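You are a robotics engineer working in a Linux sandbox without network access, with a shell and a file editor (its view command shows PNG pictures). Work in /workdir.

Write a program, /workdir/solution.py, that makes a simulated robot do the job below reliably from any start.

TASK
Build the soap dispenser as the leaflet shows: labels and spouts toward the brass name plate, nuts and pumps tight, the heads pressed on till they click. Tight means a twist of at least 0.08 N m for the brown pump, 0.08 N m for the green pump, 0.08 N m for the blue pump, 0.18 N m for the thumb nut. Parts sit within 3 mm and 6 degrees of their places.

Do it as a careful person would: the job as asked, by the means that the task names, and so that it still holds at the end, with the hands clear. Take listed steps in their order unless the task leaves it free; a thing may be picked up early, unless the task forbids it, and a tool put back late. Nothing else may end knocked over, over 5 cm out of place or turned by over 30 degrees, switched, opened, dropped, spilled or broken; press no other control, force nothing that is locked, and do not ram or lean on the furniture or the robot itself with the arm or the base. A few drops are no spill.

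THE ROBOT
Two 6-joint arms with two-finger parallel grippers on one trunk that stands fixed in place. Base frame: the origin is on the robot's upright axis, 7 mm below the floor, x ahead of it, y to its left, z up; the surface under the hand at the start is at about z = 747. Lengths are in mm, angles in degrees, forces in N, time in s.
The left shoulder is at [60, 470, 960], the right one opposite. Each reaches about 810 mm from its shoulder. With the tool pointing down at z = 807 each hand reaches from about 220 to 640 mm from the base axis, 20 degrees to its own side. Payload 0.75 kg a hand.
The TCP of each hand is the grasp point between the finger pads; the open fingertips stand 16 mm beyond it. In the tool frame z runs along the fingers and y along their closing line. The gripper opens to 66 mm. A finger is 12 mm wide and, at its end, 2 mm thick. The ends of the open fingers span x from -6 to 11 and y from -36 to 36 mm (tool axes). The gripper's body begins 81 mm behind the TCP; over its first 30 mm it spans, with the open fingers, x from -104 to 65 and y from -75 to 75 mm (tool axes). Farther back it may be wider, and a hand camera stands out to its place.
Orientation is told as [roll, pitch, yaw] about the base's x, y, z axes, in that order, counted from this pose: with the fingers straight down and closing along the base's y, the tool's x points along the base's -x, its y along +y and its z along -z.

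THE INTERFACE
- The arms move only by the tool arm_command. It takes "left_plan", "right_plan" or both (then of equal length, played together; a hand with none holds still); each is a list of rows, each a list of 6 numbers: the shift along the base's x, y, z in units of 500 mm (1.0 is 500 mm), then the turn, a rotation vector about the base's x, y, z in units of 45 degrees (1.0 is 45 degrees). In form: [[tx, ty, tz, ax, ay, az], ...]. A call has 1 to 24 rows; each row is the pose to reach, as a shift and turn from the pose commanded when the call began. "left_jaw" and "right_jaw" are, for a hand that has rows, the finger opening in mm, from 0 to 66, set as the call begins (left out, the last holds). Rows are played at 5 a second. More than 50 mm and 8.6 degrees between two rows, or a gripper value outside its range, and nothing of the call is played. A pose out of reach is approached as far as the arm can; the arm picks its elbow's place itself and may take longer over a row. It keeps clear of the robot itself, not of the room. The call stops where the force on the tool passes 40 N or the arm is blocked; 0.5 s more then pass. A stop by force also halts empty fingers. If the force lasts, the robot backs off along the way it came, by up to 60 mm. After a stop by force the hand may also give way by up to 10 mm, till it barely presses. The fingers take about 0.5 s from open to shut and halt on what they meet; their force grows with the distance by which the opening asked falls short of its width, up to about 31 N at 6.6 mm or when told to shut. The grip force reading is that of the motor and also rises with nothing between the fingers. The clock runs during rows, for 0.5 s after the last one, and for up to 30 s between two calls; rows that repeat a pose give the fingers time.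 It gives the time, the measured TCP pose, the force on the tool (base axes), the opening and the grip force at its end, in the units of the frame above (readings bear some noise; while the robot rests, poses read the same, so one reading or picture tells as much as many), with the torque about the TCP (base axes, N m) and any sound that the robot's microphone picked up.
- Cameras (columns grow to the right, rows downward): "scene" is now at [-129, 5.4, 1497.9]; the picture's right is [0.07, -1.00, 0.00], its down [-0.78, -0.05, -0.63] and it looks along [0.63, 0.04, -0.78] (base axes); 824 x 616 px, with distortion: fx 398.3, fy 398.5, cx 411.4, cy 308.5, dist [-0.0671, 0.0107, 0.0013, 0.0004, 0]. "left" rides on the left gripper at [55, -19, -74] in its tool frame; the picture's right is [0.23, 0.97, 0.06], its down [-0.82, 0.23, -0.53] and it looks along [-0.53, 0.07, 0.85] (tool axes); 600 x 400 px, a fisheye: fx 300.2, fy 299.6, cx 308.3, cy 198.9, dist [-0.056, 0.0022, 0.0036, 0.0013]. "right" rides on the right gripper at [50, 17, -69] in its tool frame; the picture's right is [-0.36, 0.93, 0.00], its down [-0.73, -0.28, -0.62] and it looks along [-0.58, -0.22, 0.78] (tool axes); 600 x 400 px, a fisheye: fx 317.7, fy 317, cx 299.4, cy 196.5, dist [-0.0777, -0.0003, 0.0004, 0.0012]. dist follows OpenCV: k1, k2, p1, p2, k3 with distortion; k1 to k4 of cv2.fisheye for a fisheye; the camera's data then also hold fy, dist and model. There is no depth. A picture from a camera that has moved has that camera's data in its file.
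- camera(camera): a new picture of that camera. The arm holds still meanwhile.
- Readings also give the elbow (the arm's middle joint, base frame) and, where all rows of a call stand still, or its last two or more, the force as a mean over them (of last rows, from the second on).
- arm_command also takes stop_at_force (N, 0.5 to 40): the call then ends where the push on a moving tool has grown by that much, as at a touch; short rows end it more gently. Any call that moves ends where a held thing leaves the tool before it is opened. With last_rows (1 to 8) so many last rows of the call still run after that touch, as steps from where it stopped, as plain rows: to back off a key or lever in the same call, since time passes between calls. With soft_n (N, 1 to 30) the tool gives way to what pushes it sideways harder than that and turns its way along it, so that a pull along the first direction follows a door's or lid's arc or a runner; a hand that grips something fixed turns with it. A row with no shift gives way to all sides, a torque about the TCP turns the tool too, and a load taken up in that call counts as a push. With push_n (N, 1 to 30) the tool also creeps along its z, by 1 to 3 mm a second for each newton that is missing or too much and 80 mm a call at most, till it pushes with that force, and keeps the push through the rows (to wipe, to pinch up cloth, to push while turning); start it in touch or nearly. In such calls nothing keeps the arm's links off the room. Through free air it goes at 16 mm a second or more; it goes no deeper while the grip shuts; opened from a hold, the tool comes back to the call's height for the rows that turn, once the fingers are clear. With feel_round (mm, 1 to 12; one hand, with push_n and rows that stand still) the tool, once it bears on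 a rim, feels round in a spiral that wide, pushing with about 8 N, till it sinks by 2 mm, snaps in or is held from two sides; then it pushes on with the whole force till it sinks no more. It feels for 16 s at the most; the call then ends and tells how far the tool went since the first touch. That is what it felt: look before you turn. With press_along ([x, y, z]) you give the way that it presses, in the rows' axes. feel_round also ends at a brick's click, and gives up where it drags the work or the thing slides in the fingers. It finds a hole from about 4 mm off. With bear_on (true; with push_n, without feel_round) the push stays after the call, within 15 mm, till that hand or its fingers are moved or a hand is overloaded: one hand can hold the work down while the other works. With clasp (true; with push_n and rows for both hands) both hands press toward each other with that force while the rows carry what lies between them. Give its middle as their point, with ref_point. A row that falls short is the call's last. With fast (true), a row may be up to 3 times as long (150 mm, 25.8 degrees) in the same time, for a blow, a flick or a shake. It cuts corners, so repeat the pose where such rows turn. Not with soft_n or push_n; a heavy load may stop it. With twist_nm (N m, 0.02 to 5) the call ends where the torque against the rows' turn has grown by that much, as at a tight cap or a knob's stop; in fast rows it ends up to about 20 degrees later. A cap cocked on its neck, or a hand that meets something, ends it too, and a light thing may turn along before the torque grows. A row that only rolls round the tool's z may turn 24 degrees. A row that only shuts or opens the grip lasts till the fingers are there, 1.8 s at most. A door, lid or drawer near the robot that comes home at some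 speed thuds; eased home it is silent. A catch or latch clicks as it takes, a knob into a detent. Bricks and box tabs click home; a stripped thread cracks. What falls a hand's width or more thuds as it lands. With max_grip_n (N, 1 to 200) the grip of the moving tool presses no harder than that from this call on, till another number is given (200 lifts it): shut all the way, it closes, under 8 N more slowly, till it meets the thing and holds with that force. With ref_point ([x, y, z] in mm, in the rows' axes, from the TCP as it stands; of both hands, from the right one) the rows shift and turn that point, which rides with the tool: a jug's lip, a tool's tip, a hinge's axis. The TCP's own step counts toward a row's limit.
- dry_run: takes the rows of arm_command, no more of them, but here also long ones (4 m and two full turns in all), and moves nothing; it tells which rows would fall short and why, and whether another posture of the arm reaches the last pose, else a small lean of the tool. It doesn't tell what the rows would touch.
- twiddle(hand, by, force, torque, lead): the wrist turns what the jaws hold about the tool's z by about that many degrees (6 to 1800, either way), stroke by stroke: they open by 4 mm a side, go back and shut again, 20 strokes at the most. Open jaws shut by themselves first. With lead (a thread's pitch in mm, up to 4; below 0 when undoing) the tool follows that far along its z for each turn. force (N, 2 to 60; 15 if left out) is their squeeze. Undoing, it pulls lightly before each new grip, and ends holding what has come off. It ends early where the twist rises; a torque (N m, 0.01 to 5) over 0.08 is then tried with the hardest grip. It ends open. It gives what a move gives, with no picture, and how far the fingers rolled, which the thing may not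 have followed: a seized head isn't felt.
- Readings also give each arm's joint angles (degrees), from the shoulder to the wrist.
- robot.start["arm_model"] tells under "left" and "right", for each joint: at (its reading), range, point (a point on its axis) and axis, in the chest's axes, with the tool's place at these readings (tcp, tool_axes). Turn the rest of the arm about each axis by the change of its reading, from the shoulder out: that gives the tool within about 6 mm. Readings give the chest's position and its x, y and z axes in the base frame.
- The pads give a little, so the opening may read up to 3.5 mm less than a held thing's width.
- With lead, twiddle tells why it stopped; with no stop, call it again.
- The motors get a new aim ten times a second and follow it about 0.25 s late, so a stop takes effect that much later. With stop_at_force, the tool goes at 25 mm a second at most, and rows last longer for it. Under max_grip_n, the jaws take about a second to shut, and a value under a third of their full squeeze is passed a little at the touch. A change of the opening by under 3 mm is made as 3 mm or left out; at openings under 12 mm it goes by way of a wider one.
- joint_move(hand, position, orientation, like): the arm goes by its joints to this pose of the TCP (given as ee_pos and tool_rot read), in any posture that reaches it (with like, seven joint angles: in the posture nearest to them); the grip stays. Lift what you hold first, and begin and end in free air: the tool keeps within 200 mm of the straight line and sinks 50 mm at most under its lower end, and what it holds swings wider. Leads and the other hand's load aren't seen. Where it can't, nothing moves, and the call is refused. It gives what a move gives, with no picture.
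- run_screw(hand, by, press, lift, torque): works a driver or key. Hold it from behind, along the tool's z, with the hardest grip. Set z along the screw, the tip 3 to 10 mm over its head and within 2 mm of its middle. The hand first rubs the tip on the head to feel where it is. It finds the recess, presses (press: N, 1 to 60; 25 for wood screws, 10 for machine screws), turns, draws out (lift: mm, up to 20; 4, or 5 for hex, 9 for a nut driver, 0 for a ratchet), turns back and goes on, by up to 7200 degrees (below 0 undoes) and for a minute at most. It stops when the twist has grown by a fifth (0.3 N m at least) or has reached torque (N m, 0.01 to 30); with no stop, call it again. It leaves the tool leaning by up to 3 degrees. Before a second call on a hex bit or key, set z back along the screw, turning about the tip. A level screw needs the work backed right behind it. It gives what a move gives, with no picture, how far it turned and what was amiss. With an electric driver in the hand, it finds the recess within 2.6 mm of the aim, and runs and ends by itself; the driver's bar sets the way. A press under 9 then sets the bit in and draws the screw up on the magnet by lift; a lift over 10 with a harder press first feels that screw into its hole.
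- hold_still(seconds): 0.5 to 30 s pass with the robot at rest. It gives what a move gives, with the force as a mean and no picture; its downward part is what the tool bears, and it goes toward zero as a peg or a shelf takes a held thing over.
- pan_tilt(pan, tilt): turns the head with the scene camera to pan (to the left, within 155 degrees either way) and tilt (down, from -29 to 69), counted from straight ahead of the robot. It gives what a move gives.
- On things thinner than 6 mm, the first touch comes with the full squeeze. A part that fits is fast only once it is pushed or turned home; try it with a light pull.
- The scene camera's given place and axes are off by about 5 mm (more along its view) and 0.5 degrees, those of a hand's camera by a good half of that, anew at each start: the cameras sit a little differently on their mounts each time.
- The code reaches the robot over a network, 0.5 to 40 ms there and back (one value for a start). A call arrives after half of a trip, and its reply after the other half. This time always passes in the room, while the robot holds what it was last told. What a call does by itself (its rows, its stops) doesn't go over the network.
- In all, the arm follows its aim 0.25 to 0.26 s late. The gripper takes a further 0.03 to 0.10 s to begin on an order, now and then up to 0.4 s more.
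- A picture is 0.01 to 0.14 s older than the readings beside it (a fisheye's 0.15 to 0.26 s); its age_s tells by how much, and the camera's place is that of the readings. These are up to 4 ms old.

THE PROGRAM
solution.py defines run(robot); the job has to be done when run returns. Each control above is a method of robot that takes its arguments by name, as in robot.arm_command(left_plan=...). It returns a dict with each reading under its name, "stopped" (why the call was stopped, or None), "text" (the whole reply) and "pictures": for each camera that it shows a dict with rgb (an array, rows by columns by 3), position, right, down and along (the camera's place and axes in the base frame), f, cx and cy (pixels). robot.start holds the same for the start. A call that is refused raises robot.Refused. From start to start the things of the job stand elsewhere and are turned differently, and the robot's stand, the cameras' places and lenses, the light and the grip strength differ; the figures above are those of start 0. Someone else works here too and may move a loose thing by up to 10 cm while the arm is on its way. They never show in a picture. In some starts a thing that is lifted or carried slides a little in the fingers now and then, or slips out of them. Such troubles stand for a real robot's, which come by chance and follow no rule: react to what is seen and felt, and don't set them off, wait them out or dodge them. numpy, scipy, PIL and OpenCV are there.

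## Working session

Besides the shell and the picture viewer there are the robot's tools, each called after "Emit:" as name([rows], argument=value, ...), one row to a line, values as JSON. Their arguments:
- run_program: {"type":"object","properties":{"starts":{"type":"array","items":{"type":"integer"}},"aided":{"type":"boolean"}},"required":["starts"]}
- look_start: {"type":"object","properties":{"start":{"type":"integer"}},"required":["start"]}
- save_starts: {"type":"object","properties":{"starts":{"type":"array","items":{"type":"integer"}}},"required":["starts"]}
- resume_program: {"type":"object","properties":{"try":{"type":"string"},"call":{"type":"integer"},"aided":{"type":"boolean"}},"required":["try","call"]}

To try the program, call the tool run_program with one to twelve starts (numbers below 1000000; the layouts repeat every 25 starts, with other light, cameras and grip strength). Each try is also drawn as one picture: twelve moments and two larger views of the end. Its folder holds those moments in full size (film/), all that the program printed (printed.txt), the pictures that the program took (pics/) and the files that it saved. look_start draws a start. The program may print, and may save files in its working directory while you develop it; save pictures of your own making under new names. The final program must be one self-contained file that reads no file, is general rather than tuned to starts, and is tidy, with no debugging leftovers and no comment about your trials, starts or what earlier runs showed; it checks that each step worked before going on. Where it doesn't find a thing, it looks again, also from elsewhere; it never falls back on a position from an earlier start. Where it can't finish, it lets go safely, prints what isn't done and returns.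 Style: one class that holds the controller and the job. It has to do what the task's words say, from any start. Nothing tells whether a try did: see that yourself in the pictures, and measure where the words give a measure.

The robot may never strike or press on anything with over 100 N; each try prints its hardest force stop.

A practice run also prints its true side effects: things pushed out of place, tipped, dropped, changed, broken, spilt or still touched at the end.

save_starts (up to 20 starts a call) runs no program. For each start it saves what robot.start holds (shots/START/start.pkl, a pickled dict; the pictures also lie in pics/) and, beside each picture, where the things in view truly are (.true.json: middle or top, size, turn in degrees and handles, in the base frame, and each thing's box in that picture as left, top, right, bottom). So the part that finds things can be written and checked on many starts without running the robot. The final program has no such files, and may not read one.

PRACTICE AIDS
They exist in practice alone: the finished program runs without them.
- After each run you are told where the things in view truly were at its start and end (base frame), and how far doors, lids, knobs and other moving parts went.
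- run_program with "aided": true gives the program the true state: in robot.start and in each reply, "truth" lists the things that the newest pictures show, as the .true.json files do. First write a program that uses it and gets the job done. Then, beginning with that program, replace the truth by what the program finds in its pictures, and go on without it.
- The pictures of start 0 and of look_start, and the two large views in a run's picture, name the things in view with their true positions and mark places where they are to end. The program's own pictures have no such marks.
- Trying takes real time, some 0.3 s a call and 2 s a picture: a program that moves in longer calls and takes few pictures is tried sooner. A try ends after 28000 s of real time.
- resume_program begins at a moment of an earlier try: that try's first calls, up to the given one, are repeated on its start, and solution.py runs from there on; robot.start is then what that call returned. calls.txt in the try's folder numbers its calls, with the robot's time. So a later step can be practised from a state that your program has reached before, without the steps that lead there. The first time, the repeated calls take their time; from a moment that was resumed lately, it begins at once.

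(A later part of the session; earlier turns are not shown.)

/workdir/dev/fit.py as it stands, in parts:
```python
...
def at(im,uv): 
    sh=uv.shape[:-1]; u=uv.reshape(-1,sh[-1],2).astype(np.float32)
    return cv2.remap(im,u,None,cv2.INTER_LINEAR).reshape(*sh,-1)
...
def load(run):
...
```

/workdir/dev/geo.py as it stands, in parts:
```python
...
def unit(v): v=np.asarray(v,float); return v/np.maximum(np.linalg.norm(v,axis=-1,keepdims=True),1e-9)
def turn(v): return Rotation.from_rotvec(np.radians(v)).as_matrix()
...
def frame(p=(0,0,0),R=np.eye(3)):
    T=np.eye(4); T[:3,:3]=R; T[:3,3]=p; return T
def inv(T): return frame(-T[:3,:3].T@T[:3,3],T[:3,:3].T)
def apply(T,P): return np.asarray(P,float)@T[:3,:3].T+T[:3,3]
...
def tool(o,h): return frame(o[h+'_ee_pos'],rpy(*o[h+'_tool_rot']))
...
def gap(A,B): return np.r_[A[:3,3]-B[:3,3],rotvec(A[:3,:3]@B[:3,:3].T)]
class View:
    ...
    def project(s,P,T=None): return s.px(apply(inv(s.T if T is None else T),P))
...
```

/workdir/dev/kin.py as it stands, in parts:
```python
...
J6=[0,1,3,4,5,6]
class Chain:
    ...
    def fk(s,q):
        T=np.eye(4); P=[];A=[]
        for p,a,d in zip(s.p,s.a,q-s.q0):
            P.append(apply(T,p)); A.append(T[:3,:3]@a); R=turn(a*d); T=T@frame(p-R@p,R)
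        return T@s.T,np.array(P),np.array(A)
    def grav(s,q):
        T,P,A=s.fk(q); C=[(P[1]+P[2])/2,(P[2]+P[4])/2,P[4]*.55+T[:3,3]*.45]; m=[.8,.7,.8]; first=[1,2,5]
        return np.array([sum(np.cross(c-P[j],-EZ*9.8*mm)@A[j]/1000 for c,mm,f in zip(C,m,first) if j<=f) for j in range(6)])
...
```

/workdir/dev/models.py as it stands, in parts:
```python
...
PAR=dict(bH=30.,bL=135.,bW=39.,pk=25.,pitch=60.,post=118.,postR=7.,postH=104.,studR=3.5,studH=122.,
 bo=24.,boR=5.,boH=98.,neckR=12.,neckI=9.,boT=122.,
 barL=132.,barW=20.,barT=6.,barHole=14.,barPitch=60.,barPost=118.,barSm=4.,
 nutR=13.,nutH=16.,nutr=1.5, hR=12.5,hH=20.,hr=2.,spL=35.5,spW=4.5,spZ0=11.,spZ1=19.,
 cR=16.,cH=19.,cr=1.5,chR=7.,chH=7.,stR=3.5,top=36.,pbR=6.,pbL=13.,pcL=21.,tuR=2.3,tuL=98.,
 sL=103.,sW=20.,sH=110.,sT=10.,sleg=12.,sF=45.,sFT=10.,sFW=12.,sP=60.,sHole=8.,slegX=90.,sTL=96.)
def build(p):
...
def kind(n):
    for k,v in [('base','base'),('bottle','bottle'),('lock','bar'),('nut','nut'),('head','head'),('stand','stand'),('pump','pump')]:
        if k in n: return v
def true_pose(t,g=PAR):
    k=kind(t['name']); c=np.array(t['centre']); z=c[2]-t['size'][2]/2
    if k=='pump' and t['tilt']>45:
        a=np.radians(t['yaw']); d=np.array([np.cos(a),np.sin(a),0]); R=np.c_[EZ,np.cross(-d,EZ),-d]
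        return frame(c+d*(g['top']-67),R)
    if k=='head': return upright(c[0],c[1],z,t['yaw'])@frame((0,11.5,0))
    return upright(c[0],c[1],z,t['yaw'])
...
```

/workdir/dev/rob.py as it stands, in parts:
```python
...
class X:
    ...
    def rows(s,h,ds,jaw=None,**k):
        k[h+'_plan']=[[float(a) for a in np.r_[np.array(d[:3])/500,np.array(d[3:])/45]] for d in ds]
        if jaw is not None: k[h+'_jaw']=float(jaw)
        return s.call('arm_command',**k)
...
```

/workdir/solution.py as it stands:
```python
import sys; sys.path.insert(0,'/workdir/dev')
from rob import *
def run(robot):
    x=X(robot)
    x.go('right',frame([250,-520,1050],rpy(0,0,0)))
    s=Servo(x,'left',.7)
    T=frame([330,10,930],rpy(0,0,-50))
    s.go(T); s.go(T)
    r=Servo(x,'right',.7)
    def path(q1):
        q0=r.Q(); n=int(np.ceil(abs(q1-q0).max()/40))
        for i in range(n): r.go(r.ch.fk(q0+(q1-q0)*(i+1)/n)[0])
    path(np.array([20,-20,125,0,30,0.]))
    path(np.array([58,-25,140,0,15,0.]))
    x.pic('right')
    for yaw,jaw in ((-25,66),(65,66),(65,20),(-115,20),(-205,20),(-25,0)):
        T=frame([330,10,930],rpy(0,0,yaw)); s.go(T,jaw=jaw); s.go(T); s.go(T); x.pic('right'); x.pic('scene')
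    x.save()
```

View /workdir/v/m.png

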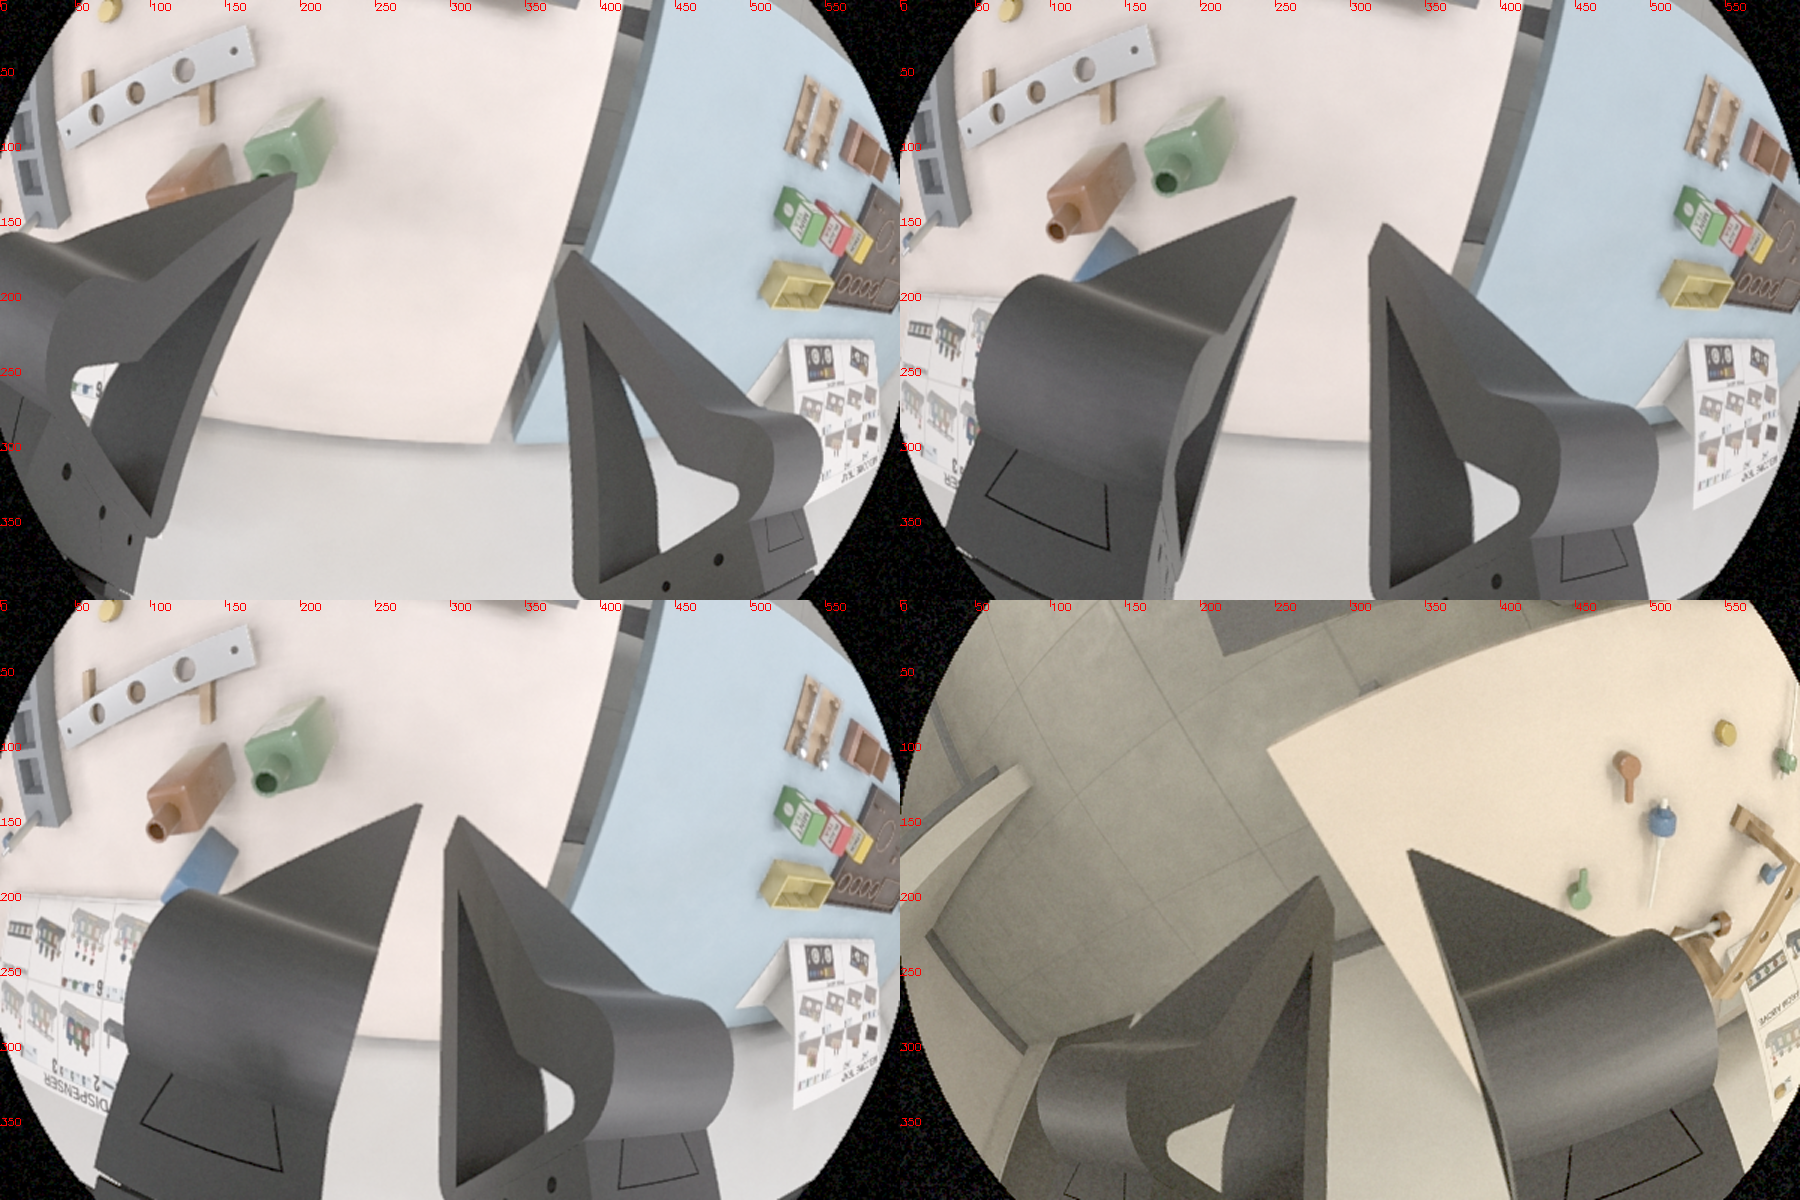

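```bash
cd /workdir/dev && cat ba.py && python - <<'E'
import cv2,numpy as np
np.set_printoptions(linewidth=200)
im=cv2.imread('../runs/005_start4/pics/014_left.png')[...,1]
for y in (200,203,206,209,212): print(im[y,305:320])
im=cv2.imread('../runs/005_start4/pics/124_right.png')[...,1]
for y in (200,203,206,209,212): print(im[y,350:368])
E
```

```text
from fit import *
import sys,json,os
P=dict(PAR)
if os.path.exists('par.json'): P.update(json.load(open('par.json')))
FIX={'bL','bW','studH','boT','barL','barW','barT','nutH','hH','sH','sF'}
keys=[k for k in P if k not in FIX]
M=build(P); runs={}
def score(V,th,i):
    s=0
    for v in V:
        idx,W,uv,N=samples(v,[th[i]],0)
        if len(idx): s+=(at(v.Jb,uv[None])[0]*np.c_[N[:,0]**2-N[:,1]**2,2*N[:,0]*N[:,1]]).sum()
    return s
for run in sys.argv[1:]:
    V,truth=load(run); truth=[t for t in truth if kind(t['name'])]
    V=[v for v in V if v.name=='scene' or hasattr(v,'mask')]
    th=[(M[kind(t['name'])],true_pose(t,P)) for t in truth if kind(t['name']) not in ('pump','stand')]
    for v in V:
        coarse(v,th,*( (6,1.) if v.fish else (1,.25))); v.q=fit_cam(v,th); v.Jb=tensor(v,2.)
    X=[]
    for t in truth:
        if kind(t['name'])=='pump':
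            c=[true_pose(dict(t,yaw=a),P) for a in range(0,360,4)]
            X.append(c[np.argmax([score(V[::3],[(M['pump'],x)],0) for x in c])])
        else: X.append(true_pose(t,P))
    runs[run]=(V,truth,X,[x.copy() for x in X])
for it,sig in enumerate([3,2,2,1.5,1.2,1,1,1]):
    M=build(P); Md={k:build({**P,k:P[k]+.05}) for k in keys}
    dep={m:[k for k in keys if not np.allclose(Md[k][m].E,M[m].E)] for m in M}
    n=len(keys)+sum(6*len(r[0])+6*len(r[1]) for r in runs.values()); H=np.zeros((n,n)); b=np.zeros(n); H[range(len(keys)),range(len(keys))]=1.; o=len(keys); tot=[]
    for V,truth,X,X0 in runs.values():
        th=[(M[kind(t['name'])],x) for t,x in zip(truth,X)]; ot=o+6*len(V)
        for i,t in enumerate(truth):
            s=np.array([.3,.3,.1,.01,.01,.3]) if kind(t['name'])!='pump' else np.array([3,3,.3,.5,.5,3])
            if kind(t['name'])=='head': s[:2]=2
            s=s/6; sl=slice(ot+6*i,ot+6*i+6); H[sl,sl]+=np.diag(1/s**2); b[sl]+=gap(X0[i],X[i])/s**2
        for j,v in enumerate(V):
            sl=slice(o+6*j,o+6*j+6); s=np.array([8,8,8,4,4,4.]); H[sl,sl]+=np.diag(1/s**2); b[sl]+=gap(v.T0,v.T)/s**2
            for i,t in enumerate(truth):
                idx,W,uv,N=samples(v,th,i); m=kind(t['name'])
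                if len(idx)<4: continue
                d,w=match(v,uv,N,sig); G=jac(v,W,uv,N); eye=apply(inv(X[i]),v.T[:3,3]); tot.append(np.c_[d,w])
                Js=[((apply(X[i],Md[k][m].outline(eye)[0][idx])-W)*G).sum(1)/.05 for k in dep[m]]
                J=np.c_[np.clip(np.array(Js).T,-20,20),-j6(G,W,v.T[:3,3]),j6(G,W,X[i][:3,3])]
                ix=np.r_[[keys.index(k) for k in dep[m]],np.arange(6)+o+6*j,np.arange(6)+ot+6*i].astype(int)
                H[np.ix_(ix,ix)]+=(J.T*w)@J; b[ix]+=(J.T*w)@d
        o=ot+6*len(truth)
    x=np.linalg.solve(H,b)*1.3; o=len(keys)
    for k,dx in zip(keys,x): P[k]+=float(dx)
    for V,truth,X,X0 in runs.values():
        for v in V: v.T=nudge(v.T,x[o:o+6]); o+=6
        for i in range(len(X)): X[i]=nudge(X[i],x[o:o+6]); o+=6
    tot=np.vstack(tot); print(it,tot[:,1].mean(),np.sqrt((tot[:,0]**2*tot[:,1]).sum()/tot[:,1].sum()))
print({k:round(P[k],1) for k in keys}); json.dump(P,open('par.json','w'))
out={}
for run,(V,truth,X,X0) in runs.items():
    out[run]=[(v.name,v.T,v.T0,{k:a for k,a in v.read.items() if k not in('pictures','truth')}) for v in V]
    th=[(M[kind(t['name'])],x) for t,x in zip(truth,X)]
    print([ (t['name'],list(np.round(gap(x,x0)[[0,1,5]],1))) for t,x,x0 in zip(truth,X,X0) if 'pump' in t['name']][:4])
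    for j,v in enumerate(V): cv2.imwrite(f'../v/ba_{run}_{j}.png',draw(v,th,2))
pickle.dump(out,open('cams.pkl','wb'))
[191 192 192 193 195 195 176 108  57  36  36  36  37  38  36]
[192 193 193 193 196 197 177 109  57  35  36  38  37  35  35]
[192 192 193 194 198 200 177 109  56  35  35  37  36  38  37]
[194 195 195 195 196 198 177 108  54  34  36  38  36  37  37]
[194 195 194 195 197 199 177 109  54  33  34  38  38  38  37]
[33 28 23 27 27 26 26 29 28 27 28 29 25 25 27 25 23 26]
[38 32 25 27 23 24 26 29 29 27 27 27 28 28 29 25 25 25]
[78 43 32 23 23 26 26 26 25 24 25 26 26 27 26 26 26 23]
[126  81  47  27  24  22  25  29  28  25  26  26  28  27  23  25  24  26]
[187 128  68  60  35  24  22  25  29  28  28  25  22  25  26  25  27  26]
```

```bash
cd /workdir/dev && sed -e "s/json.dump(P,open('par.json','w'))/pass/" -e "/^out={}/,\$d" -e "s/    V=\[v for v in V if v.name=='scene' or hasattr(v,'mask')\]/&\n    for v in V: v.img=cv2.GaussianBlur((255*(v.rgb\/255.)**float(os.environ['G'])).astype(np.float32),(0,0),.7)/" ba.py > ba_g.py && (G=2.2 python ba_g.py 005_start4 005_start17 > ../v/g22.txt & G=1.0 python ba_g.py 005_start4 005_start17 > ../v/g10.txt; wait) ; tail -n 2 ../v/g22.txt ../v/g10.txt
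```

```text
==> ../v/g22.txt <==
7 0.7801222198631552 0.4887580004973346
{'bH': 35.4, 'pk': 25.1, 'pitch': 62.0, 'post': 116.0, 'postR': 6.9, 'postH': 107.5, 'studR': 1.3, 'bo': 23.1, 'boR': 2.7, 'boH': 92.5, 'neckR': 10.5, 'neckI': 9.9, 'barHole': 12.8, 'barPitch': 62.0, 'barPost': 116.1, 'barSm': 4.0, 'nutR': 13.2, 'nutr': 3.5, 'hR': 12.3, 'hr': 2.2, 'spL': 35.9, 'spW': 4.0, 'spZ0': 12.0, 'spZ1': 19.3, 'cR': 16.3, 'cH': 18.0, 'cr': 1.7, 'chR': 3.4, 'chH': 8.8, 'stR': 2.8, 'top': 35.4, 'pbR': 5.2, 'pbL': 12.7, 'pcL': 20.7, 'tuR': 1.6, 'tuL': 97.4, 'sL': 103.0, 'sW': 24.1, 'sT': 7.7, 'sleg': 11.4, 'sFT': 11.5, 'sFW': 14.1, 'sP': 60.1, 'sHole': 8.4, 'slegX': 89.0, 'sTL': 95.2}

==> ../v/g10.txt <==
7 0.8326135853140967 0.4716610986215673
{'bH': 35.2, 'pk': 24.9, 'pitch': 62.1, 'post': 116.1, 'postR': 6.9, 'postH': 107.4, 'studR': 1.5, 'bo': 23.0, 'boR': 3.1, 'boH': 92.9, 'neckR': 10.3, 'neckI': 8.3, 'barHole': 12.4, 'barPitch': 62.0, 'barPost': 116.0, 'barSm': 3.6, 'nutR': 13.1, 'nutr': 3.5, 'hR': 12.0, 'hr': 2.1, 'spL': 35.8, 'spW': 3.9, 'spZ0': 12.3, 'spZ1': 18.9, 'cR': 16.0, 'cH': 17.8, 'cr': 1.7, 'chR': 7.6, 'chH': 7.3, 'stR': 3.2, 'top': 35.3, 'pbR': 5.7, 'pbL': 12.7, 'pcL': 20.7, 'tuR': 1.8, 'tuL': 97.4, 'sL': 103.0, 'sW': 24.0, 'sT': 7.8, 'sleg': 11.3, 'sFT': 11.2, 'sFW': 14.0, 'sP': 60.1, 'sHole': 8.3, 'slegX': 89.0, 'sTL': 95.1}
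```

```bash
cd /workdir/dev && python kin.py; cat t3.py | head -40; cat ../runs/009_start4/solution.py; tail -30 ../runs/009_start4/printed.txt | cut -c1-250
```

```text
005_start4 left fk-read [ 0.01 -0.1  -0.28  0.02 -0.01 -0.  ] [0.26 0.18 0.18 0.05 0.04 0.05]
 mount [ 54.08 -13.81 -73.83] [0.16 0.13 0.14]
  mode 0 rms [1.39 1.24 1.24 0.21 0.19 0.06] off [ 1.26  0.15 -0.24 -2.58 -0.46 -0.67] cam [-1.   -1.9  -0.56  0.02  0.36  0.33] 
       []
  mode 1 rms [1.27 1.24 1.13 0.23 0.15 0.06] off [ 1.25 -0.16  0.63 -2.57 -0.41 -0.71] cam [-1.02 -2.11 -0.2   0.02  0.38  0.34] 
       [-0.    0.05 -0.26  0.21  0.12  0.  ]
  mode 2 rms [1.26 1.19 1.13 0.23 0.15 0.06] off [ 1.23 -0.16  0.61 -2.57 -0.38 -0.72] cam [-1.02 -2.16 -0.19  0.02  0.38  0.34] 
       [-0.    0.05 -0.26  0.38  0.07 -0.    0.04  0.01  0.01  0.04 -0.01 -0.02]
  mode 3 rms [1.26 1.18 1.13 0.22 0.14 0.05] off [ 1.24 -0.03  0.68 -2.58 -0.38 -0.72] cam [-1.   -2.23 -0.08  0.04  0.38  0.34] 
       [ 0.    0.06 -0.3   0.18  0.19 -0.    0.04  0.    0.01  0.05 -0.02 -0.02 -0.   -0.19  0.07  0.05 -0.02 -0.  ]
005_start4 right fk-read [ 0.04 -0.13 -0.1   0.01 -0.01  0.01] [0.27 0.24 0.24 0.05 0.05 0.06]
 mount [ 52.96  16.29 -72.15] [0.14 0.17 0.18]
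  mode 0 rms [1.03 1.47 1.17 0.19 0.16 0.1 ] off [ 0.91 -0.23  0.63 -1.56 -1.48  0.24] cam [ 1.67 -2.11 -3.45 -0.02  0.3   0.15] 
       []
  mode 1 rms [0.92 1.55 0.93 0.2  0.21 0.09] off [ 0.91 -0.68  1.46 -1.56 -1.4   0.25] cam [ 1.59 -2.28 -2.9  -0.03  0.29  0.14] 
       [-0.    0.07 -0.25 -0.04  0.27 -0.  ]
  mode 2 rms [0.89 1.56 0.91 0.19 0.22 0.09] off [ 0.91 -0.71  1.46 -1.56 -1.37  0.26] cam [ 1.59 -2.27 -2.9  -0.02  0.3   0.14] 
       [-0.    0.07 -0.25 -0.04  0.07 -0.    0.01 -0.02 -0.01  0.   -0.06  0.01]
  mode 3 rms [0.89 1.56 0.91 0.19 0.22 0.09] off [ 0.91 -0.64  1.34 -1.56 -1.37  0.26] cam [ 1.58 -2.27 -2.9  -0.02  0.29  0.14] 
       [-0.    0.07 -0.26 -0.09 -0.02 -0.    0.01 -0.02 -0.01  0.   -0.06  0.01  0.   -0.07  0.14  0.01  0.02 -0.01]
005_start17 left fk-read [ 0.17 -0.06 -0.03 -0.01  0.    0.01] [0.18 0.2  0.28 0.06 0.05 0.06]
 mount [ 45.98 -10.89 -69.96] [0.14 0.12 0.14]
  mode 0 rms [1.13 3.04 1.98 0.22 0.17 0.12] off [-0.22 -0.77  1.39  2.91 -2.93  4.46] cam [-3.6  -0.43 -2.92 -0.68  0.14  0.1 ] 
       []
  mode 1 rms [1.07 3.02 1.58 0.32 0.2  0.09] off [-0.22 -1.19  1.03  2.97 -2.79  4.42] cam [-3.59 -0.44 -2.38 -0.69  0.21  0.14] 
       [ 0.    0.07  0.12  0.05 -0.21 -0.  ]
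  mode 2 rms [1.11 3.02 1.5  0.32 0.2  0.1 ] off [-0.22 -1.32  1.04  2.99 -2.67  4.4 ] cam [-3.71 -0.6  -2.06 -0.67  0.23  0.15] 
       [ 0.    0.08  0.11 -0.07 -0.57 -0.    0.06 -0.   -0.04 -0.03 -0.14 -0.03]
  mode 3 rms [1.11 3.02 1.49 0.33 0.2  0.1 ] off [-0.22 -1.33  0.93  2.99 -2.67  4.4 ] cam [-3.71 -0.62 -2.05 -0.67  0.23  0.16] 
       [-0.    0.08  0.11 -0.17 -0.65 -0.    0.06 -0.   -0.04 -0.02 -0.14 -0.03 -0.    0.02  0.1   0.03  0.03 -0.01]
005_start17 right fk-read [ 0.11  0.04  0.02  0.01 -0.01  0.  ] [0.2  0.24 0.21 0.04 0.06 0.05]
 mount [ 49.96   9.15 -71.07] [0.19 0.15 0.16]
  mode 0 rms [0.83 0.99 0.63 0.13 0.15 0.06] off [-0.98 -0.15  0.16  1.89  0.48 -2.01] cam [-1.13 -0.05  1.37 -0.01 -0.12 -0.1 ] 
       []
  mode 1 rms [0.73 0.98 0.51 0.16 0.17 0.06] off [-0.98  0.1   0.04  1.89  0.43 -2.02] cam [-1.11 -0.02  1.02 -0.03 -0.11 -0.1 ] 
       [ 0.   -0.04  0.03 -0.02  0.03  0.  ]
  mode 2 rms [0.61 0.98 0.54 0.16 0.16 0.06] off [-0.99  0.08  0.1   1.9   0.43 -2.04] cam [-1.03  0.04  1.01 -0.04 -0.11 -0.1 ] 
       [ 0.   -0.03  0.02  0.1  -0.09  0.    0.04 -0.06 -0.06  0.03 -0.04  0.01]
  mode 3 rms [0.61 0.96 0.56 0.16 0.15 0.06] off [-0.99 -0.02 -0.12  1.91  0.42 -2.04] cam [-1.04  0.05  0.98 -0.05 -0.11 -0.1 ] 
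       [-0.   -0.04  0.09  0.19  0.11 -0.    0.04 -0.05 -0.06  0.02 -0.04  0.01 -0.    0.15 -0.01 -0.02 -0.03  0.  ]
from fit import *
from rob import *
import glob
run=sorted(glob.glob('../runs/*'))[-1]
L=pickle.load(open(run+'/log.pkl','rb')); ch={h:Chain(L[0][2],h) for h in('left','right')}
OFF={'left':np.array([1.26,0.15,-0.24,-2.58,-0.46,-0.67]),'right':np.array([0.91,-0.23,0.63,-1.56,-1.48,0.24])}
def true(o,h): return ch[h].fk(ik(ch[h],tool(o,h),np.array(o[h+'_joint angles'])[J6])+OFF[h])[0]
ims=[]
for n,k,o,last in L:
    if n=='camera' and k['camera']=='right':
        v=View(o['pictures']['right']); v.T=true(last,'right')@inv(tool(last,'right'))@v.T@frame([1.67,-2.11,-3.45],turn([0,.3,.15])); T=true(last,'left')
        # orthographic resample on the tool plane facing the camera
        e=apply(inv(T),v.T[:3,3]); a=0 if abs(e[1])>abs(e[0]) else 1
        u,w=np.meshgrid(np.arange(-125,125,.42),np.arange(-260,30,.42)); P=np.zeros(u.shape+(3,)); P[...,a]=u; P[...,2]=w
        im=at(v.rgb[...,::-1].astype(np.float32),v.project(apply(T,P))); im=(255*(im/255)**.55).astype(np.uint8)
        for g in range(-120,125,20): cv2.line(im,(int((g+125)/.42),0),(int((g+125)/.42),999),(0,0,255) if g==0 else (255,120,0),1); cv2.putText(im,str(g),(int((g+125)/.42),12),0,.4,(0,0,255))
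        for g in range(-240,30,20): cv2.line(im,(0,int((g+260)/.42)),(999,int((g+260)/.42)),(0,0,255) if g==0 else (255,120,0),1); cv2.putText(im,str(g),(0,int((g+260)/.42)),0,.4,(0,0,255))
        cv2.putText(im,'xy'[a]+str(e.round())+str(last['left_opening']),(100,40),0,.6,(0,0,255),2); ims.append(im)
cv2.imwrite('../v/a.png',np.vstack([np.hstack(ims[1:4]),np.hstack(ims[4:7])]))
import sys; sys.path.insert(0,'/workdir/dev')
from rob import *
OFF={'left':np.array([1.26,0.15,-0.24,-2.58,-0.46,-0.67])}
def run(robot):
    x=X(robot); h='left'; s=Servo(x,h,.7)
    x.go('right',frame([250,-520,1050],rpy(0,0,0)))
    def go(T,it=1,**k):
        Tr=s.ch.fk(ik(s.ch,T,s.Q())-OFF[h])[0]
        for i in range(it): o=s.go(Tr,**k)
        print(gap(x.pose(h),Tr),o['stopped'],o[h+'_force'],o[h+'_opening'])
    R=rpy(0,0,6-90)
    p=np.array([355+31,68+3,0.])
    go(frame(p+[0,0,920],R),2,jaw=34); go(frame(p+[0,0,815],R),3); x.pic(h)
    go(frame(p+[0,0,778],R),2,v=10); x.pic(h)
    x.rows(h,[np.zeros(6)]*4,jaw=0); x.pic(h)
    go(frame(p+[0,0,790],R),2,v=5); x.pic(h); x.pic('scene')
    go(frame(p+[0,0,830],R),2,v=8); x.pic(h); x.pic('scene')
    o=x.call('hold_still',seconds=2); print(o['text'][:300])
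    R2=rpy(0,0,6-90+35)
    go(frame(p+[60,50,830],R2),2,v=10); x.pic(h)
    go(frame(p+[60,50,778],R2),2,v=8); x.pic(h)
    x.rows(h,[np.zeros(6)]*4,jaw=34)
    go(frame(p+[60,50,920],R2),2,v=15); x.pic(h); x.pic('scene')
    x.save()
[-0.11 -0.52  0.58  0.02 -0.14 -0.19] None [-8.3, 9.5, -1.6] 34.1
[-0.05 -0.49 -0.09 -0.05  0.12  0.05] None [0.0, -0.8, 0.0] 34.1
[ 0.28  0.51 -1.32  0.02  0.01  0.17] None [4.5, -5.1, -0.2] 34.1
[ -2.33   5.58 -12.91   1.28   1.1    0.03] None [10.6, -12.0, -16.8] 12.4
[ -9.86  14.59 -49.58   4.43   3.41  -0.49] None [13.1, -14.7, -28.4] 12.4
t: 24.6
left_ee_pos: [376.9, 89.4, 780.8]
left_tool_rot: [-5.0, 4.1, -81.6]
left_force: [13.1, -14.8, -28.6]
left_mean force: [13.11, -15.39, -28.79]
left_wrist_torque: [-0.11, -0.68, -0.08]
left_opening: 12.4
left_grasp_force: 33.3
left_joint angles: [49.4, 45.6, 0.0, 74.1, 2.2, 66.6, -33.1]
left_e
[-19.13   8.69 -46.78   3.43   4.38  -1.86] None [10.1, -10.1, -27.9] 12.4
[ 0.37 -1.33  3.07 -0.38 -0.51 -0.07] None [8.1, -6.7, -19.7] 12.1
[ 1.53 -2.29  5.87 -0.57 -0.39  0.07] None [4.9, -5.5, 1.3] 34.1
```

```bash
cd /workdir/dev && cat > kin2.py <<'E'
from kin import *
D=pickle.load(open('cams.pkl','rb'))
for run,V in D.items():
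    st=pickle.load(open(f'../runs/{run}/log.pkl','rb'))[0][2]
    for h in ('left','right'):
        ch=Chain(st,h); S=[v for v in V if v[0]==h][1:]; Q=np.array([v[3][h+'_joint angles'] for v in S])[:,J6]
        C=np.mean([inv(tool(v[3],h))@v[2] for v in S],0); u,_,w=np.linalg.svd(C[:3,:3]); C[:3,:3]=u@w
        G=np.array([ch.grav(q) for q in Q]); Q=np.array([__import__('rob').ik(ch,tool(v[3],h),q) for q,v in zip(Q,S)]); Qm=Q.mean(0); p0=ch.p.copy(); T0=ch.T.copy(); a0=ch.a.copy()
        print(run,h,len(S),Q.std(0))
        def res(x,mode):
            r=[]
            ch.p=p0.copy(); ch.T=T0.copy(); ch.a=a0.copy()
            if 'l' in mode:
                a=unit(p0[2]-p0[1])*x[30]; b=unit(p0[4]-p0[2])*x[31]; c=T0[:3,2]*x[32]; ch.p[2:]+=a; ch.p[3:]+=b; ch.T[:3,3]+=a+b+c
            for q,v,g in zip(Q,S,G):
                d=x[:6].copy()
                if 'g' in mode: d+=x[12:18]*g*.3
                if 'q' in mode: d+=x[18:24]*(q-Qm)/60
                T=ch.fk(q+d)[0]@C@frame(x[6:9],turn(x[9:12]))
                if 's' in mode: T[:3,3]+=x[24:27]*3
                if 't' in mode: T=frame(p0[1],turn(np.r_[x[27:29],0]*.5))@frame(-p0[1])@T
                r.append(gap(T,v[1])*[1,1,1,4,4,4])
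            return np.r_[np.concatenate(r)*2,x[:6]/3,x[6:9]/3,x[9:12]/.4,x[12:]/1.]
        for mode in ['','s','q','l','t','sg','sq','st','sgqlt']:
            o=least_squares(res,np.zeros(33),args=(mode,),loss='soft_l1'); r=res(o.x,mode)[:6*len(S)].reshape(-1,6)/[2,2,2,8,8,8]
            print(f'  {mode:6}',np.sqrt((r**2).mean(0)),'off',o.x[:6],'cam',o.x[6:9],*[f'{k}{o.x[a:b]}' for k,a,b in (('g',12,18),('q',18,24),('s',24,27),('t',27,29),('l',30,33)) if k in mode])
E
python kin2.py
```

```text
005_start4 left 27 [23.64 24.46 29.42 14.78 21.48 53.28]
         [1.43 1.25 1.04 0.18 0.17 0.07] off [ 1.24  0.14 -0.2  -2.52 -0.54 -0.71] cam [-0.99 -1.78 -0.54]
  s      [0.79 0.71 0.96 0.17 0.14 0.06] off [ 0.86  0.24 -0.53 -2.54 -0.43 -1.08] cam [-0.39 -1.03  0.  ] s[-1.15 -0.48 -0.47]
  q      [1.27 1.24 0.97 0.2  0.13 0.07] off [ 1.21  0.04 -0.23 -2.49 -0.42 -0.77] cam [-1.16 -2.1  -0.1 ] q[ 0.09  0.33  0.09 -0.14  0.03 -0.04]
  l      [1.4  1.24 1.01 0.18 0.17 0.07] off [ 1.23  0.23 -0.31 -2.52 -0.54 -0.71] cam [-0.97 -1.85 -0.39] l[-0.07 -0.79  0.08]
  t      [1.31 1.24 1.03 0.15 0.16 0.06] off [ 1.18 -0.11 -0.19 -2.4  -0.53 -0.77] cam [-0.89 -1.82 -0.34] t[0.57 0.08]
  sg     [0.77 0.67 0.95 0.17 0.12 0.06] off [ 0.86  0.1  -0.35 -2.53 -0.4  -1.1 ] cam [-0.41 -1.05 -0.  ] g[-0.    0.06 -0.14  0.33 -0.25  0.  ] s[-1.08 -0.53 -0.47]
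  sq     [0.78 0.62 0.96 0.18 0.12 0.06] off [ 0.85  0.14 -0.49 -2.52 -0.36 -1.12] cam [-0.39 -1.   -0.04] q[ 0.02  0.09 -0.05 -0.14  0.   -0.05] s[-1.05 -0.57 -0.58]
  st     [0.79 0.58 0.86 0.1  0.14 0.06] off [ 0.83 -0.05 -0.58 -2.51 -0.4  -1.13] cam [-0.39 -1.    0.07] s[-1.23 -0.45 -0.49] t[0.51 0.46]
  sgqlt  [0.81 0.53 0.85 0.11 0.13 0.06] off [ 0.82 -0.05 -0.18 -2.49 -0.36 -1.16] cam [-0.32 -0.72 -0.16] g[-0.   -0.09 -0.33 -0.15 -0.1   0.  ] q[ 0.04  0.19 -0.05  0.01  0.04 -0.02] s[-1.19 -0.5  -0.54] t[0.53 0.47] l[-0.28  0.25  0.03]
005_start4 right 27 [21.46 20.25 26.61 12.85 20.63 46.75]
         [1.33 1.43 1.02 0.19 0.17 0.11] off [ 0.9  -0.21  0.64 -1.6  -1.49  0.27] cam [ 1.84 -2.06 -3.43]
  s      [0.66 0.52 0.58 0.14 0.12 0.07] off [ 0.34  0.18 -0.22 -1.59 -1.02 -0.22] cam [ 1.51 -2.06 -2.08] s[-1.93  0.49 -0.14]
  q      [1.21 1.26 0.89 0.2  0.18 0.1 ] off [ 0.88 -0.44  0.6  -1.62 -1.24  0.28] cam [ 1.85 -2.5  -2.18] q[ 0.23  0.53  0.13 -0.13 -0.11  0.03]
  l      [1.03 1.56 0.91 0.19 0.17 0.11] off [ 0.91 -0.16  0.6  -1.6  -1.51  0.27] cam [ 1.83 -2.83 -1.98] l[ 1.48 -1.45 -0.03]
  t      [1.08 1.45 1.03 0.11 0.14 0.1 ] off [ 0.8  -0.09  0.66 -1.28 -1.44  0.11] cam [ 1.7  -2.08 -3.25] t[-0.37 -0.8 ]
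  sg     [0.68 0.51 0.58 0.13 0.12 0.07] off [ 0.35  0.15 -0.04 -1.6  -1.   -0.22] cam [ 1.51 -2.   -2.18] g[ 0.    0.02 -0.19 -0.68  0.05 -0.  ] s[-1.91  0.49 -0.21]
  sq     [0.68 0.53 0.59 0.13 0.12 0.06] off [ 0.33  0.13 -0.17 -1.59 -1.   -0.24] cam [ 1.5  -1.89 -2.28] q[ 0.07 -0.02 -0.05  0.15  0.01  0.02] s[-1.88  0.58 -0.27]
  st     [0.64 0.48 0.6  0.09 0.12 0.07] off [ 0.34  0.32 -0.12 -1.45 -1.06 -0.25] cam [ 1.48 -2.   -2.21] s[-1.75  0.46 -0.18] t[-0.01 -0.58]
  sgqlt  [0.61 0.45 0.57 0.09 0.11 0.06] off [ 0.32  0.74  0.37 -1.44 -1.13 -0.28] cam [ 1.44 -2.   -2.19] g[ 0.   -0.39 -0.3  -0.08  0.38 -0.  ] q[ 0.02  0.44 -0.25  0.04 -0.08  0.02] s[-1.82  0.48 -0.34] t[-0.05 -0.55] l[ 0.79  0.72 -0.07]
005_start17 left 26 [20.29 27.56 31.88 15.09 20.37 49.09]
         [1.42 2.81 1.98 0.23 0.19 0.13] off [-0.23 -0.76  1.46  2.87 -2.95  4.49] cam [-3.98 -0.12 -3.1 ]
  s      [0.41 0.62 0.77 0.11 0.1  0.09] off [-0.91 -0.07  0.06  2.94 -2.45  3.82] cam [-3.58 -0.    0.5 ] s[-2.89  0.85 -0.2 ]
  q      [1.36 2.43 1.34 0.37 0.22 0.15] off [-0.27 -0.87  1.39  2.96 -2.68  4.39] cam [-3.88 -0.29 -2.34] q[ 0.27  0.3  -0.13 -0.33  0.03 -0.06]
  l      [1.66 2.51 1.2  0.21 0.17 0.1 ] off [-0.27 -0.27  0.71  2.88 -2.78  4.45] cam [-4.02 -1.5  -0.69] l[ 0.41 -4.27  0.02]
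  t      [1.45 2.67 2.01 0.19 0.12 0.12] off [-0.26 -0.45  1.44  3.07 -2.96  4.42] cam [-3.59 -0.28 -2.73] t[-0.27 -0.87]
  sg     [0.4  0.57 0.8  0.1  0.09 0.09] off [-0.92  0.1  -0.1   2.93 -2.47  3.82] cam [-3.56  0.05  0.43] g[ 0.   -0.07  0.1  -0.57 -0.22 -0.  ] s[-2.99  0.9  -0.19]
  sq     [0.39 0.58 0.8  0.1  0.09 0.09] off [-0.91  0.04 -0.05  2.92 -2.46  3.83] cam [-3.58 -0.03  0.48] q[-0.07 -0.09  0.03  0.11 -0.   -0.03] s[-3.02  0.96 -0.19]
  st     [0.4  0.57 0.71 0.11 0.09 0.09] off [-0.9   0.14  0.09  3.01 -2.49  3.82] cam [-3.55 -0.05  0.55] s[-2.83  0.87 -0.15] t[-0.28 -0.43]
  sgqlt  [0.4  0.53 0.7  0.09 0.08 0.09] off [-0.9   0.75 -0.7   2.99 -2.48  3.83] cam [-3.5  -0.12  0.64] g[ 0.   -0.41  0.65  0.06 -0.5  -0.  ] q[-0.06  0.77  0.23  0.03  0.03 -0.02] s[-2.94  0.95  0.27] t[-0.21 -0.42] l[-0.98 -0.18  0.06]
005_start17 right 27 [22.93 27.74 29.7  13.7  19.16 55.2 ]
         [0.95 1.14 0.58 0.14 0.18 0.07] off [-1.   -0.18  0.14  1.94  0.52 -2.05] cam [-1.29 -0.18  1.59]
  s      [0.43 0.4  0.55 0.09 0.13 0.06] off [-0.64 -0.35  0.35  1.96  0.47 -1.71] cam [-0.73 -0.22  0.58] s[ 0.96 -0.49 -0.24]
  q      [0.69 1.11 0.56 0.17 0.18 0.06] off [-1.   -0.06  0.17  1.94  0.41 -2.07] cam [-1.17  0.    1.19] q[ 0.05 -0.37 -0.18  0.14 -0.15  0.01]
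  l      [0.72 1.02 0.6  0.13 0.17 0.07] off [-0.97 -0.23  0.19  1.95  0.52 -2.03] cam [-1.13  0.71  0.19] l[-1.45  0.89 -0.02]
  t      [0.81 1.   0.51 0.11 0.14 0.06] off [-0.93 -0.2   0.15  1.74  0.42 -1.95] cam [-1.02 -0.02  1.09] t[0.31 0.52]
  sg     [0.44 0.38 0.51 0.09 0.12 0.06] off [-0.62 -0.37  0.96  1.95  0.5  -1.69] cam [-0.72 -0.08  0.27] g[ 0.    0.01 -0.65 -0.38  0.02  0.  ] s[ 1.01 -0.48 -0.43]
  sq     [0.4  0.4  0.57 0.09 0.12 0.05] off [-0.64 -0.35  0.35  1.96  0.47 -1.72] cam [-0.69 -0.24  0.54] q[ 0.04  0.03  0.05  0.08  0.01 -0.01] s[ 0.99 -0.5  -0.24]
  st     [0.41 0.4  0.47 0.08 0.12 0.06] off [-0.65 -0.39  0.35  1.87  0.43 -1.71] cam [-0.7  -0.2   0.52] s[ 0.88 -0.42 -0.19] t[0.11 0.29]
  sgqlt  [0.39 0.38 0.45 0.08 0.1  0.05] off [-0.63 -0.31  0.85  1.88  0.48 -1.68] cam [-0.7  -0.05  0.23] g[ 0.   -0.08 -0.56  0.15  0.19  0.  ] q[ 0.08  0.18  0.01  0.11 -0.   -0.  ] s[ 1.09 -0.35 -0.48] t[0.11 0.25] l[ 0.06 -0.61  0.03]
```

```bash
cd /workdir
cd dev && cat > t4.py <<'E'
from fit import *
import json
P=dict(PAR); P.update(json.load(open('par.json')))
D=pickle.load(open('cams.pkl','rb')); rows=[]
for run in D:
    V,truth=load(run); V=[v for v in V if v.name=='scene' or hasattr(v,'mask')]
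    for v,d in zip(V,D[run]): v.T=d[1]
    ims=[]
    for t in truth:
        k=kind(t['name'])
        if k not in('bottle','base'): continue
        X=true_pose(t,P)
        for a in ((0,90,180,270) if k=='bottle' else (0,180)):
            F=X@frame(R=turn(EZ*a)); hw,hd,hh=(30,23,100) if k=='bottle' else (60,39,45)
            c=apply(F,[0,-hd,hh/2]); n=F[:3,:3]@-EY; best=None
            for v in V:
                e=v.T[:3,3]-c; uv=v.project(c); s=(unit(e)@n)/np.linalg.norm(e)**1.0
                if 60<uv[0]<540 and 30<uv[1]<(200 if v.fish else 500) and (best is None or s>best[0]): best=(s,v)
            u,w=np.meshgrid(np.arange(-hw,hw,.5),np.arange(100,0,-.5))
            im=at(best[1].rgb[...,::-1].astype(np.float32),best[1].project(apply(F,np.dstack([u,0*u-hd,w])))).astype(np.uint8)
            cv2.putText(im,str(a),(2,12),0,.4,(0,0,255)); ims.append(im)
    rows.append(np.hstack(ims))
cv2.imwrite('../v/a.png',np.vstack(rows))
E
python t4.py
```

```text
(no output)
```

View /workdir/v/a.png

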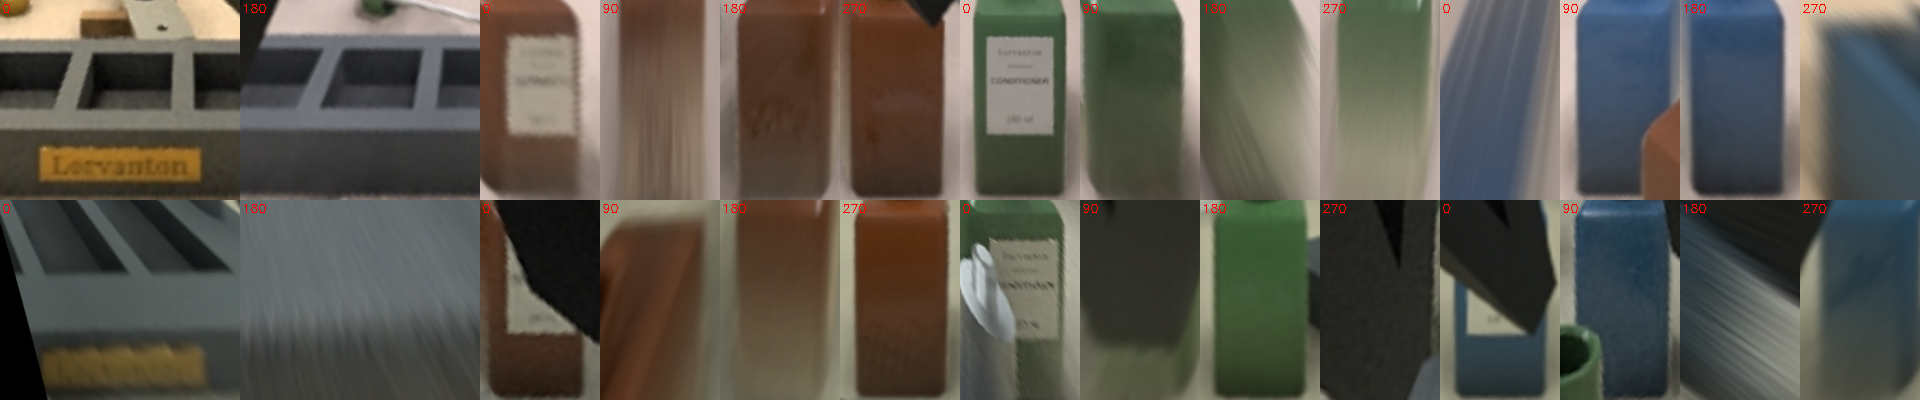

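```bash
mkdir -p /workdir/src && cd /workdir
cat > build.sh <<'E'
#!/bin/bash
cd /workdir && cat src/[0-9]*.py > main.py
E
chmod +x build.sh
cat > src/10_geometry.py <<'E'
"""Builds the soap dispenser: bottles, lock bar, thumb nuts, pumps and heads.

The parts are found by colour and fitted by their edges. One Kalman filter holds their poses
together with the errors of the arms and cameras, and every picture refines it. Each part is
looked at before it is gripped, in the hand, and in its place.

Lengths are in mm and angles in degrees. A pose is a 4x4 matrix, a step is a shift and a
rotation vector. Most helpers also take stacks of them.
"""
from types import SimpleNamespace as Record

import cv2
import numpy as np
from scipy.spatial.transform import Rotation

X, Y, Z = np.eye(3)
DOWN = np.diag([-1.0, 1.0, -1.0, 1.0])


# Geometry

def length(vector):
    return np.linalg.norm(vector, axis=-1)


def unit(vector):
    return vector / np.maximum(length(vector), 1e-9)[..., None]


def shift(position):
    pose = np.tile(np.eye(4), np.shape(position)[:-1] + (1, 1))
    pose[..., :3, 3] = position
    return pose


def turn(axis, angle=1.0):
    vector = np.radians(axis * np.asarray(angle, float)[..., None])
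    size = length(vector)[..., None, None]
    skew = np.cross(np.eye(3), unit(vector)[..., None, :])
    pose = shift(0 * vector)
    pose[..., :3, :3] += np.sin(size) * skew + (1 - np.cos(size)) * skew @ skew
    return pose


def invert(pose):
    return np.linalg.inv(pose)


def carry(pose, points):
    """Points of the pose's own frame, in the frame that holds the pose."""
    points = np.asarray(points, float)
    origin = pose[..., :3, 3] if points.ndim == 1 else pose[..., None, :3, 3]
    return points @ np.swapaxes(pose[..., :3, :3], -1, -2) + origin


def nudge(pose, step):
    step = np.asarray(step, float)
    moved = turn(step[..., 3:]) @ pose
    moved[..., :3, 3] = pose[..., :3, 3] + step[..., :3]
    return moved


def gap(goal, pose):
    """The step that nudges the pose to the goal."""
    rotation = Rotation.from_matrix(goal[:3, :3] @ pose[:3, :3].T)
    return np.r_[goal[:3, 3] - pose[:3, 3], rotation.as_rotvec(degrees=True)]


def heading(vector):
    return np.degrees(np.arctan2(vector[..., 1], vector[..., 0]))


def slant(vector):
    """Angle between a unit vector and straight up."""
    return np.degrees(np.arccos(np.clip(vector[..., 2], -1, 1)))


def grid(*axes):
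    return np.stack(np.meshgrid(*axes, indexing="ij"), -1).reshape(-1, len(axes)).astype(float)


# Arm kinematics, in the shoulder's frame. The joints are waist, shoulder, elbow, forearm roll,
# wrist bend and wrist roll; with all of them at zero the arm points straight up.

UPPER_ARM, FOREARM, HAND = 305.9, 300.0, 199.7
LOWEST = np.array([-120, -50, 17, -165, 16, -165])
HIGHEST = np.array([120, 78, 148, 165, 119, 165])


def forward(joints):
    """Elbow, wrist centre and tool pose."""
    waist, shoulder, elbow, roll, bend, spin = np.moveaxis(joints, -1, 0)
    upper = turn(Z, waist) @ turn(Y, shoulder) @ shift(Z * UPPER_ARM)
    fore = upper @ turn(Y, elbow) @ shift(Z * FOREARM)
    tool = fore @ turn(Z, roll) @ turn(Y, bend) @ turn(Z, spin) @ shift(Z * HAND)
    return upper[..., :3, 3], fore[..., :3, 3], tool


def inverse(tool):
    """Joints for a tool pose, with the elbow up and the wrist bent forward."""
    wrist = carry(tool, -Z * HAND)
    span = length(wrist)
    cosine = (span ** 2 - UPPER_ARM ** 2 - FOREARM ** 2) / (2 * UPPER_ARM * FOREARM)
    elbow = np.arccos(np.clip(cosine, -1, 1))
    inner = np.arctan2(FOREARM * np.sin(elbow), UPPER_ARM + FOREARM * np.cos(elbow))
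    waist, elbow = heading(wrist), np.degrees(elbow)
    shoulder = slant(unit(wrist)) - np.degrees(inner)
    hand = turn(Y, -shoulder - elbow) @ turn(Z, -waist) @ tool
    along, back = hand[..., :3, 2], hand[..., 2, :3] * (-1, 1, 1)
    return np.stack([waist, shoulder, elbow, heading(along), slant(along), heading(back)], -1)


def headroom(joints):
    """How far the joints are from their limits; negative beyond them."""
    return np.minimum(joints - LOWEST, HIGHEST - joints).min(-1)


def friction(joints):
    """Half the dead band of each joint's drive, and how far the shoulder sags."""
    elbow, wrist, tool = forward(joints)
    outward = turn(Z, joints[0])[:3, 0]
    load = (7.35 * elbow + 7.75 * wrist + 3.5 * tool[:3, 3]) @ outward / 1000
    band = np.array([0.1, 0.05 + 0.09 * abs(load), 0.35, 0.22, 0.25, 0.08])
    return 0.7 * band, np.array([0, 0.2 * load, 0, 0, 0, 0])


E
./build.sh; cd dev; cat > t5.py <<'E'
import sys; sys.path.insert(0,'/workdir')
import main as m, pickle, numpy as np, kin, geo
L=pickle.load(open('../runs/005_start4/log.pkl','rb')); st=L[0][2]
for h in('left','right'):
    ch=kin.Chain(st,h); sh=ch.p[1]; print(sh,np.linalg.norm(ch.p[2]-ch.p[1]),np.linalg.norm(ch.p[4]-ch.p[2]),np.linalg.norm(ch.T[:3,3]-ch.p[4]))
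    for n,k,o,l in L[20::45]:
        T=geo.tool(l,h); q=m.inverse(m.shift(-sh)@T); r=np.array(l[h+'_joint angles'])[kin.J6]
        print(q,r,m.gap(m.shift(sh)@m.forward(q)[2],T).round(3),ch.grav(r)[1],m.friction(q)[1][1]/.2)
E
python t5.py
```

```text
[ 60.  469.9 959.8] 305.87353595889925 300.02474897914675 199.7357754634858
[-31.53 -10.75 113.63  11.62  64.8    9.8 ] [ 31.5 -22.  124.9 -11.6  64.8  -9.8] [ 0.  0.  0. -0. -0.  0.] 2.3845416028171806 2.3807092368461857
[-64.32  21.32  80.75  12.78  71.1  -25.2 ] [ 64.3  10.1  92.  -12.8  71.1  25.1] [0. 0. 0. 0. 0. 0.] 5.46456074354396 5.45581098185439
[ 14.32 -20.5  109.    -0.28  90.85  15.02] [-14.3 -31.7 120.2   0.3  90.9 -15. ] [ 0.  0.  0. -0.  0. -0.] 1.395731633038729 1.3889212632327046
[ 14.36 -20.52 109.01  -0.28  90.86  14.95] [-14.3 -31.8 120.2   0.3  90.9 -15. ] [ 0.  0.  0.  0. -0.  0.] 1.3874933823726088 1.387557535703467
[  60.  -470.1  959.8] 305.8485572959271 299.9818827862776 199.72796499238652
[-15.51 -19.77 108.63   0.81  91.58 -15.49] [-15.6 -31.  119.8   0.8  91.6 -15.6] [ 0.  0.  0. -0. -0. -0.] 1.4491790395377464 1.444166802868571
[-15.51 -19.77 108.63   0.81  91.58 -15.49] [-15.6 -31.  119.8   0.8  91.6 -15.6] [ 0.  0.  0. -0. -0. -0.] 1.4491790395377464 1.444166802868571
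[-15.58 -19.97 108.66   0.96  91.58 -15.45] [-15.6 -31.1 119.8   1.   91.6 -15.6] [0. 0. 0. 0. 0. 0.] 1.4409282243905475 1.4280998305357744
[ 23.91  20.46  96.77  -3.33  52.92 -54.23] [ 23.9   9.2 108.   -3.3  52.9 -54.3] [ 0.  0.  0. -0.  0.  0.] 5.11663648830399 5.10994293496051
```

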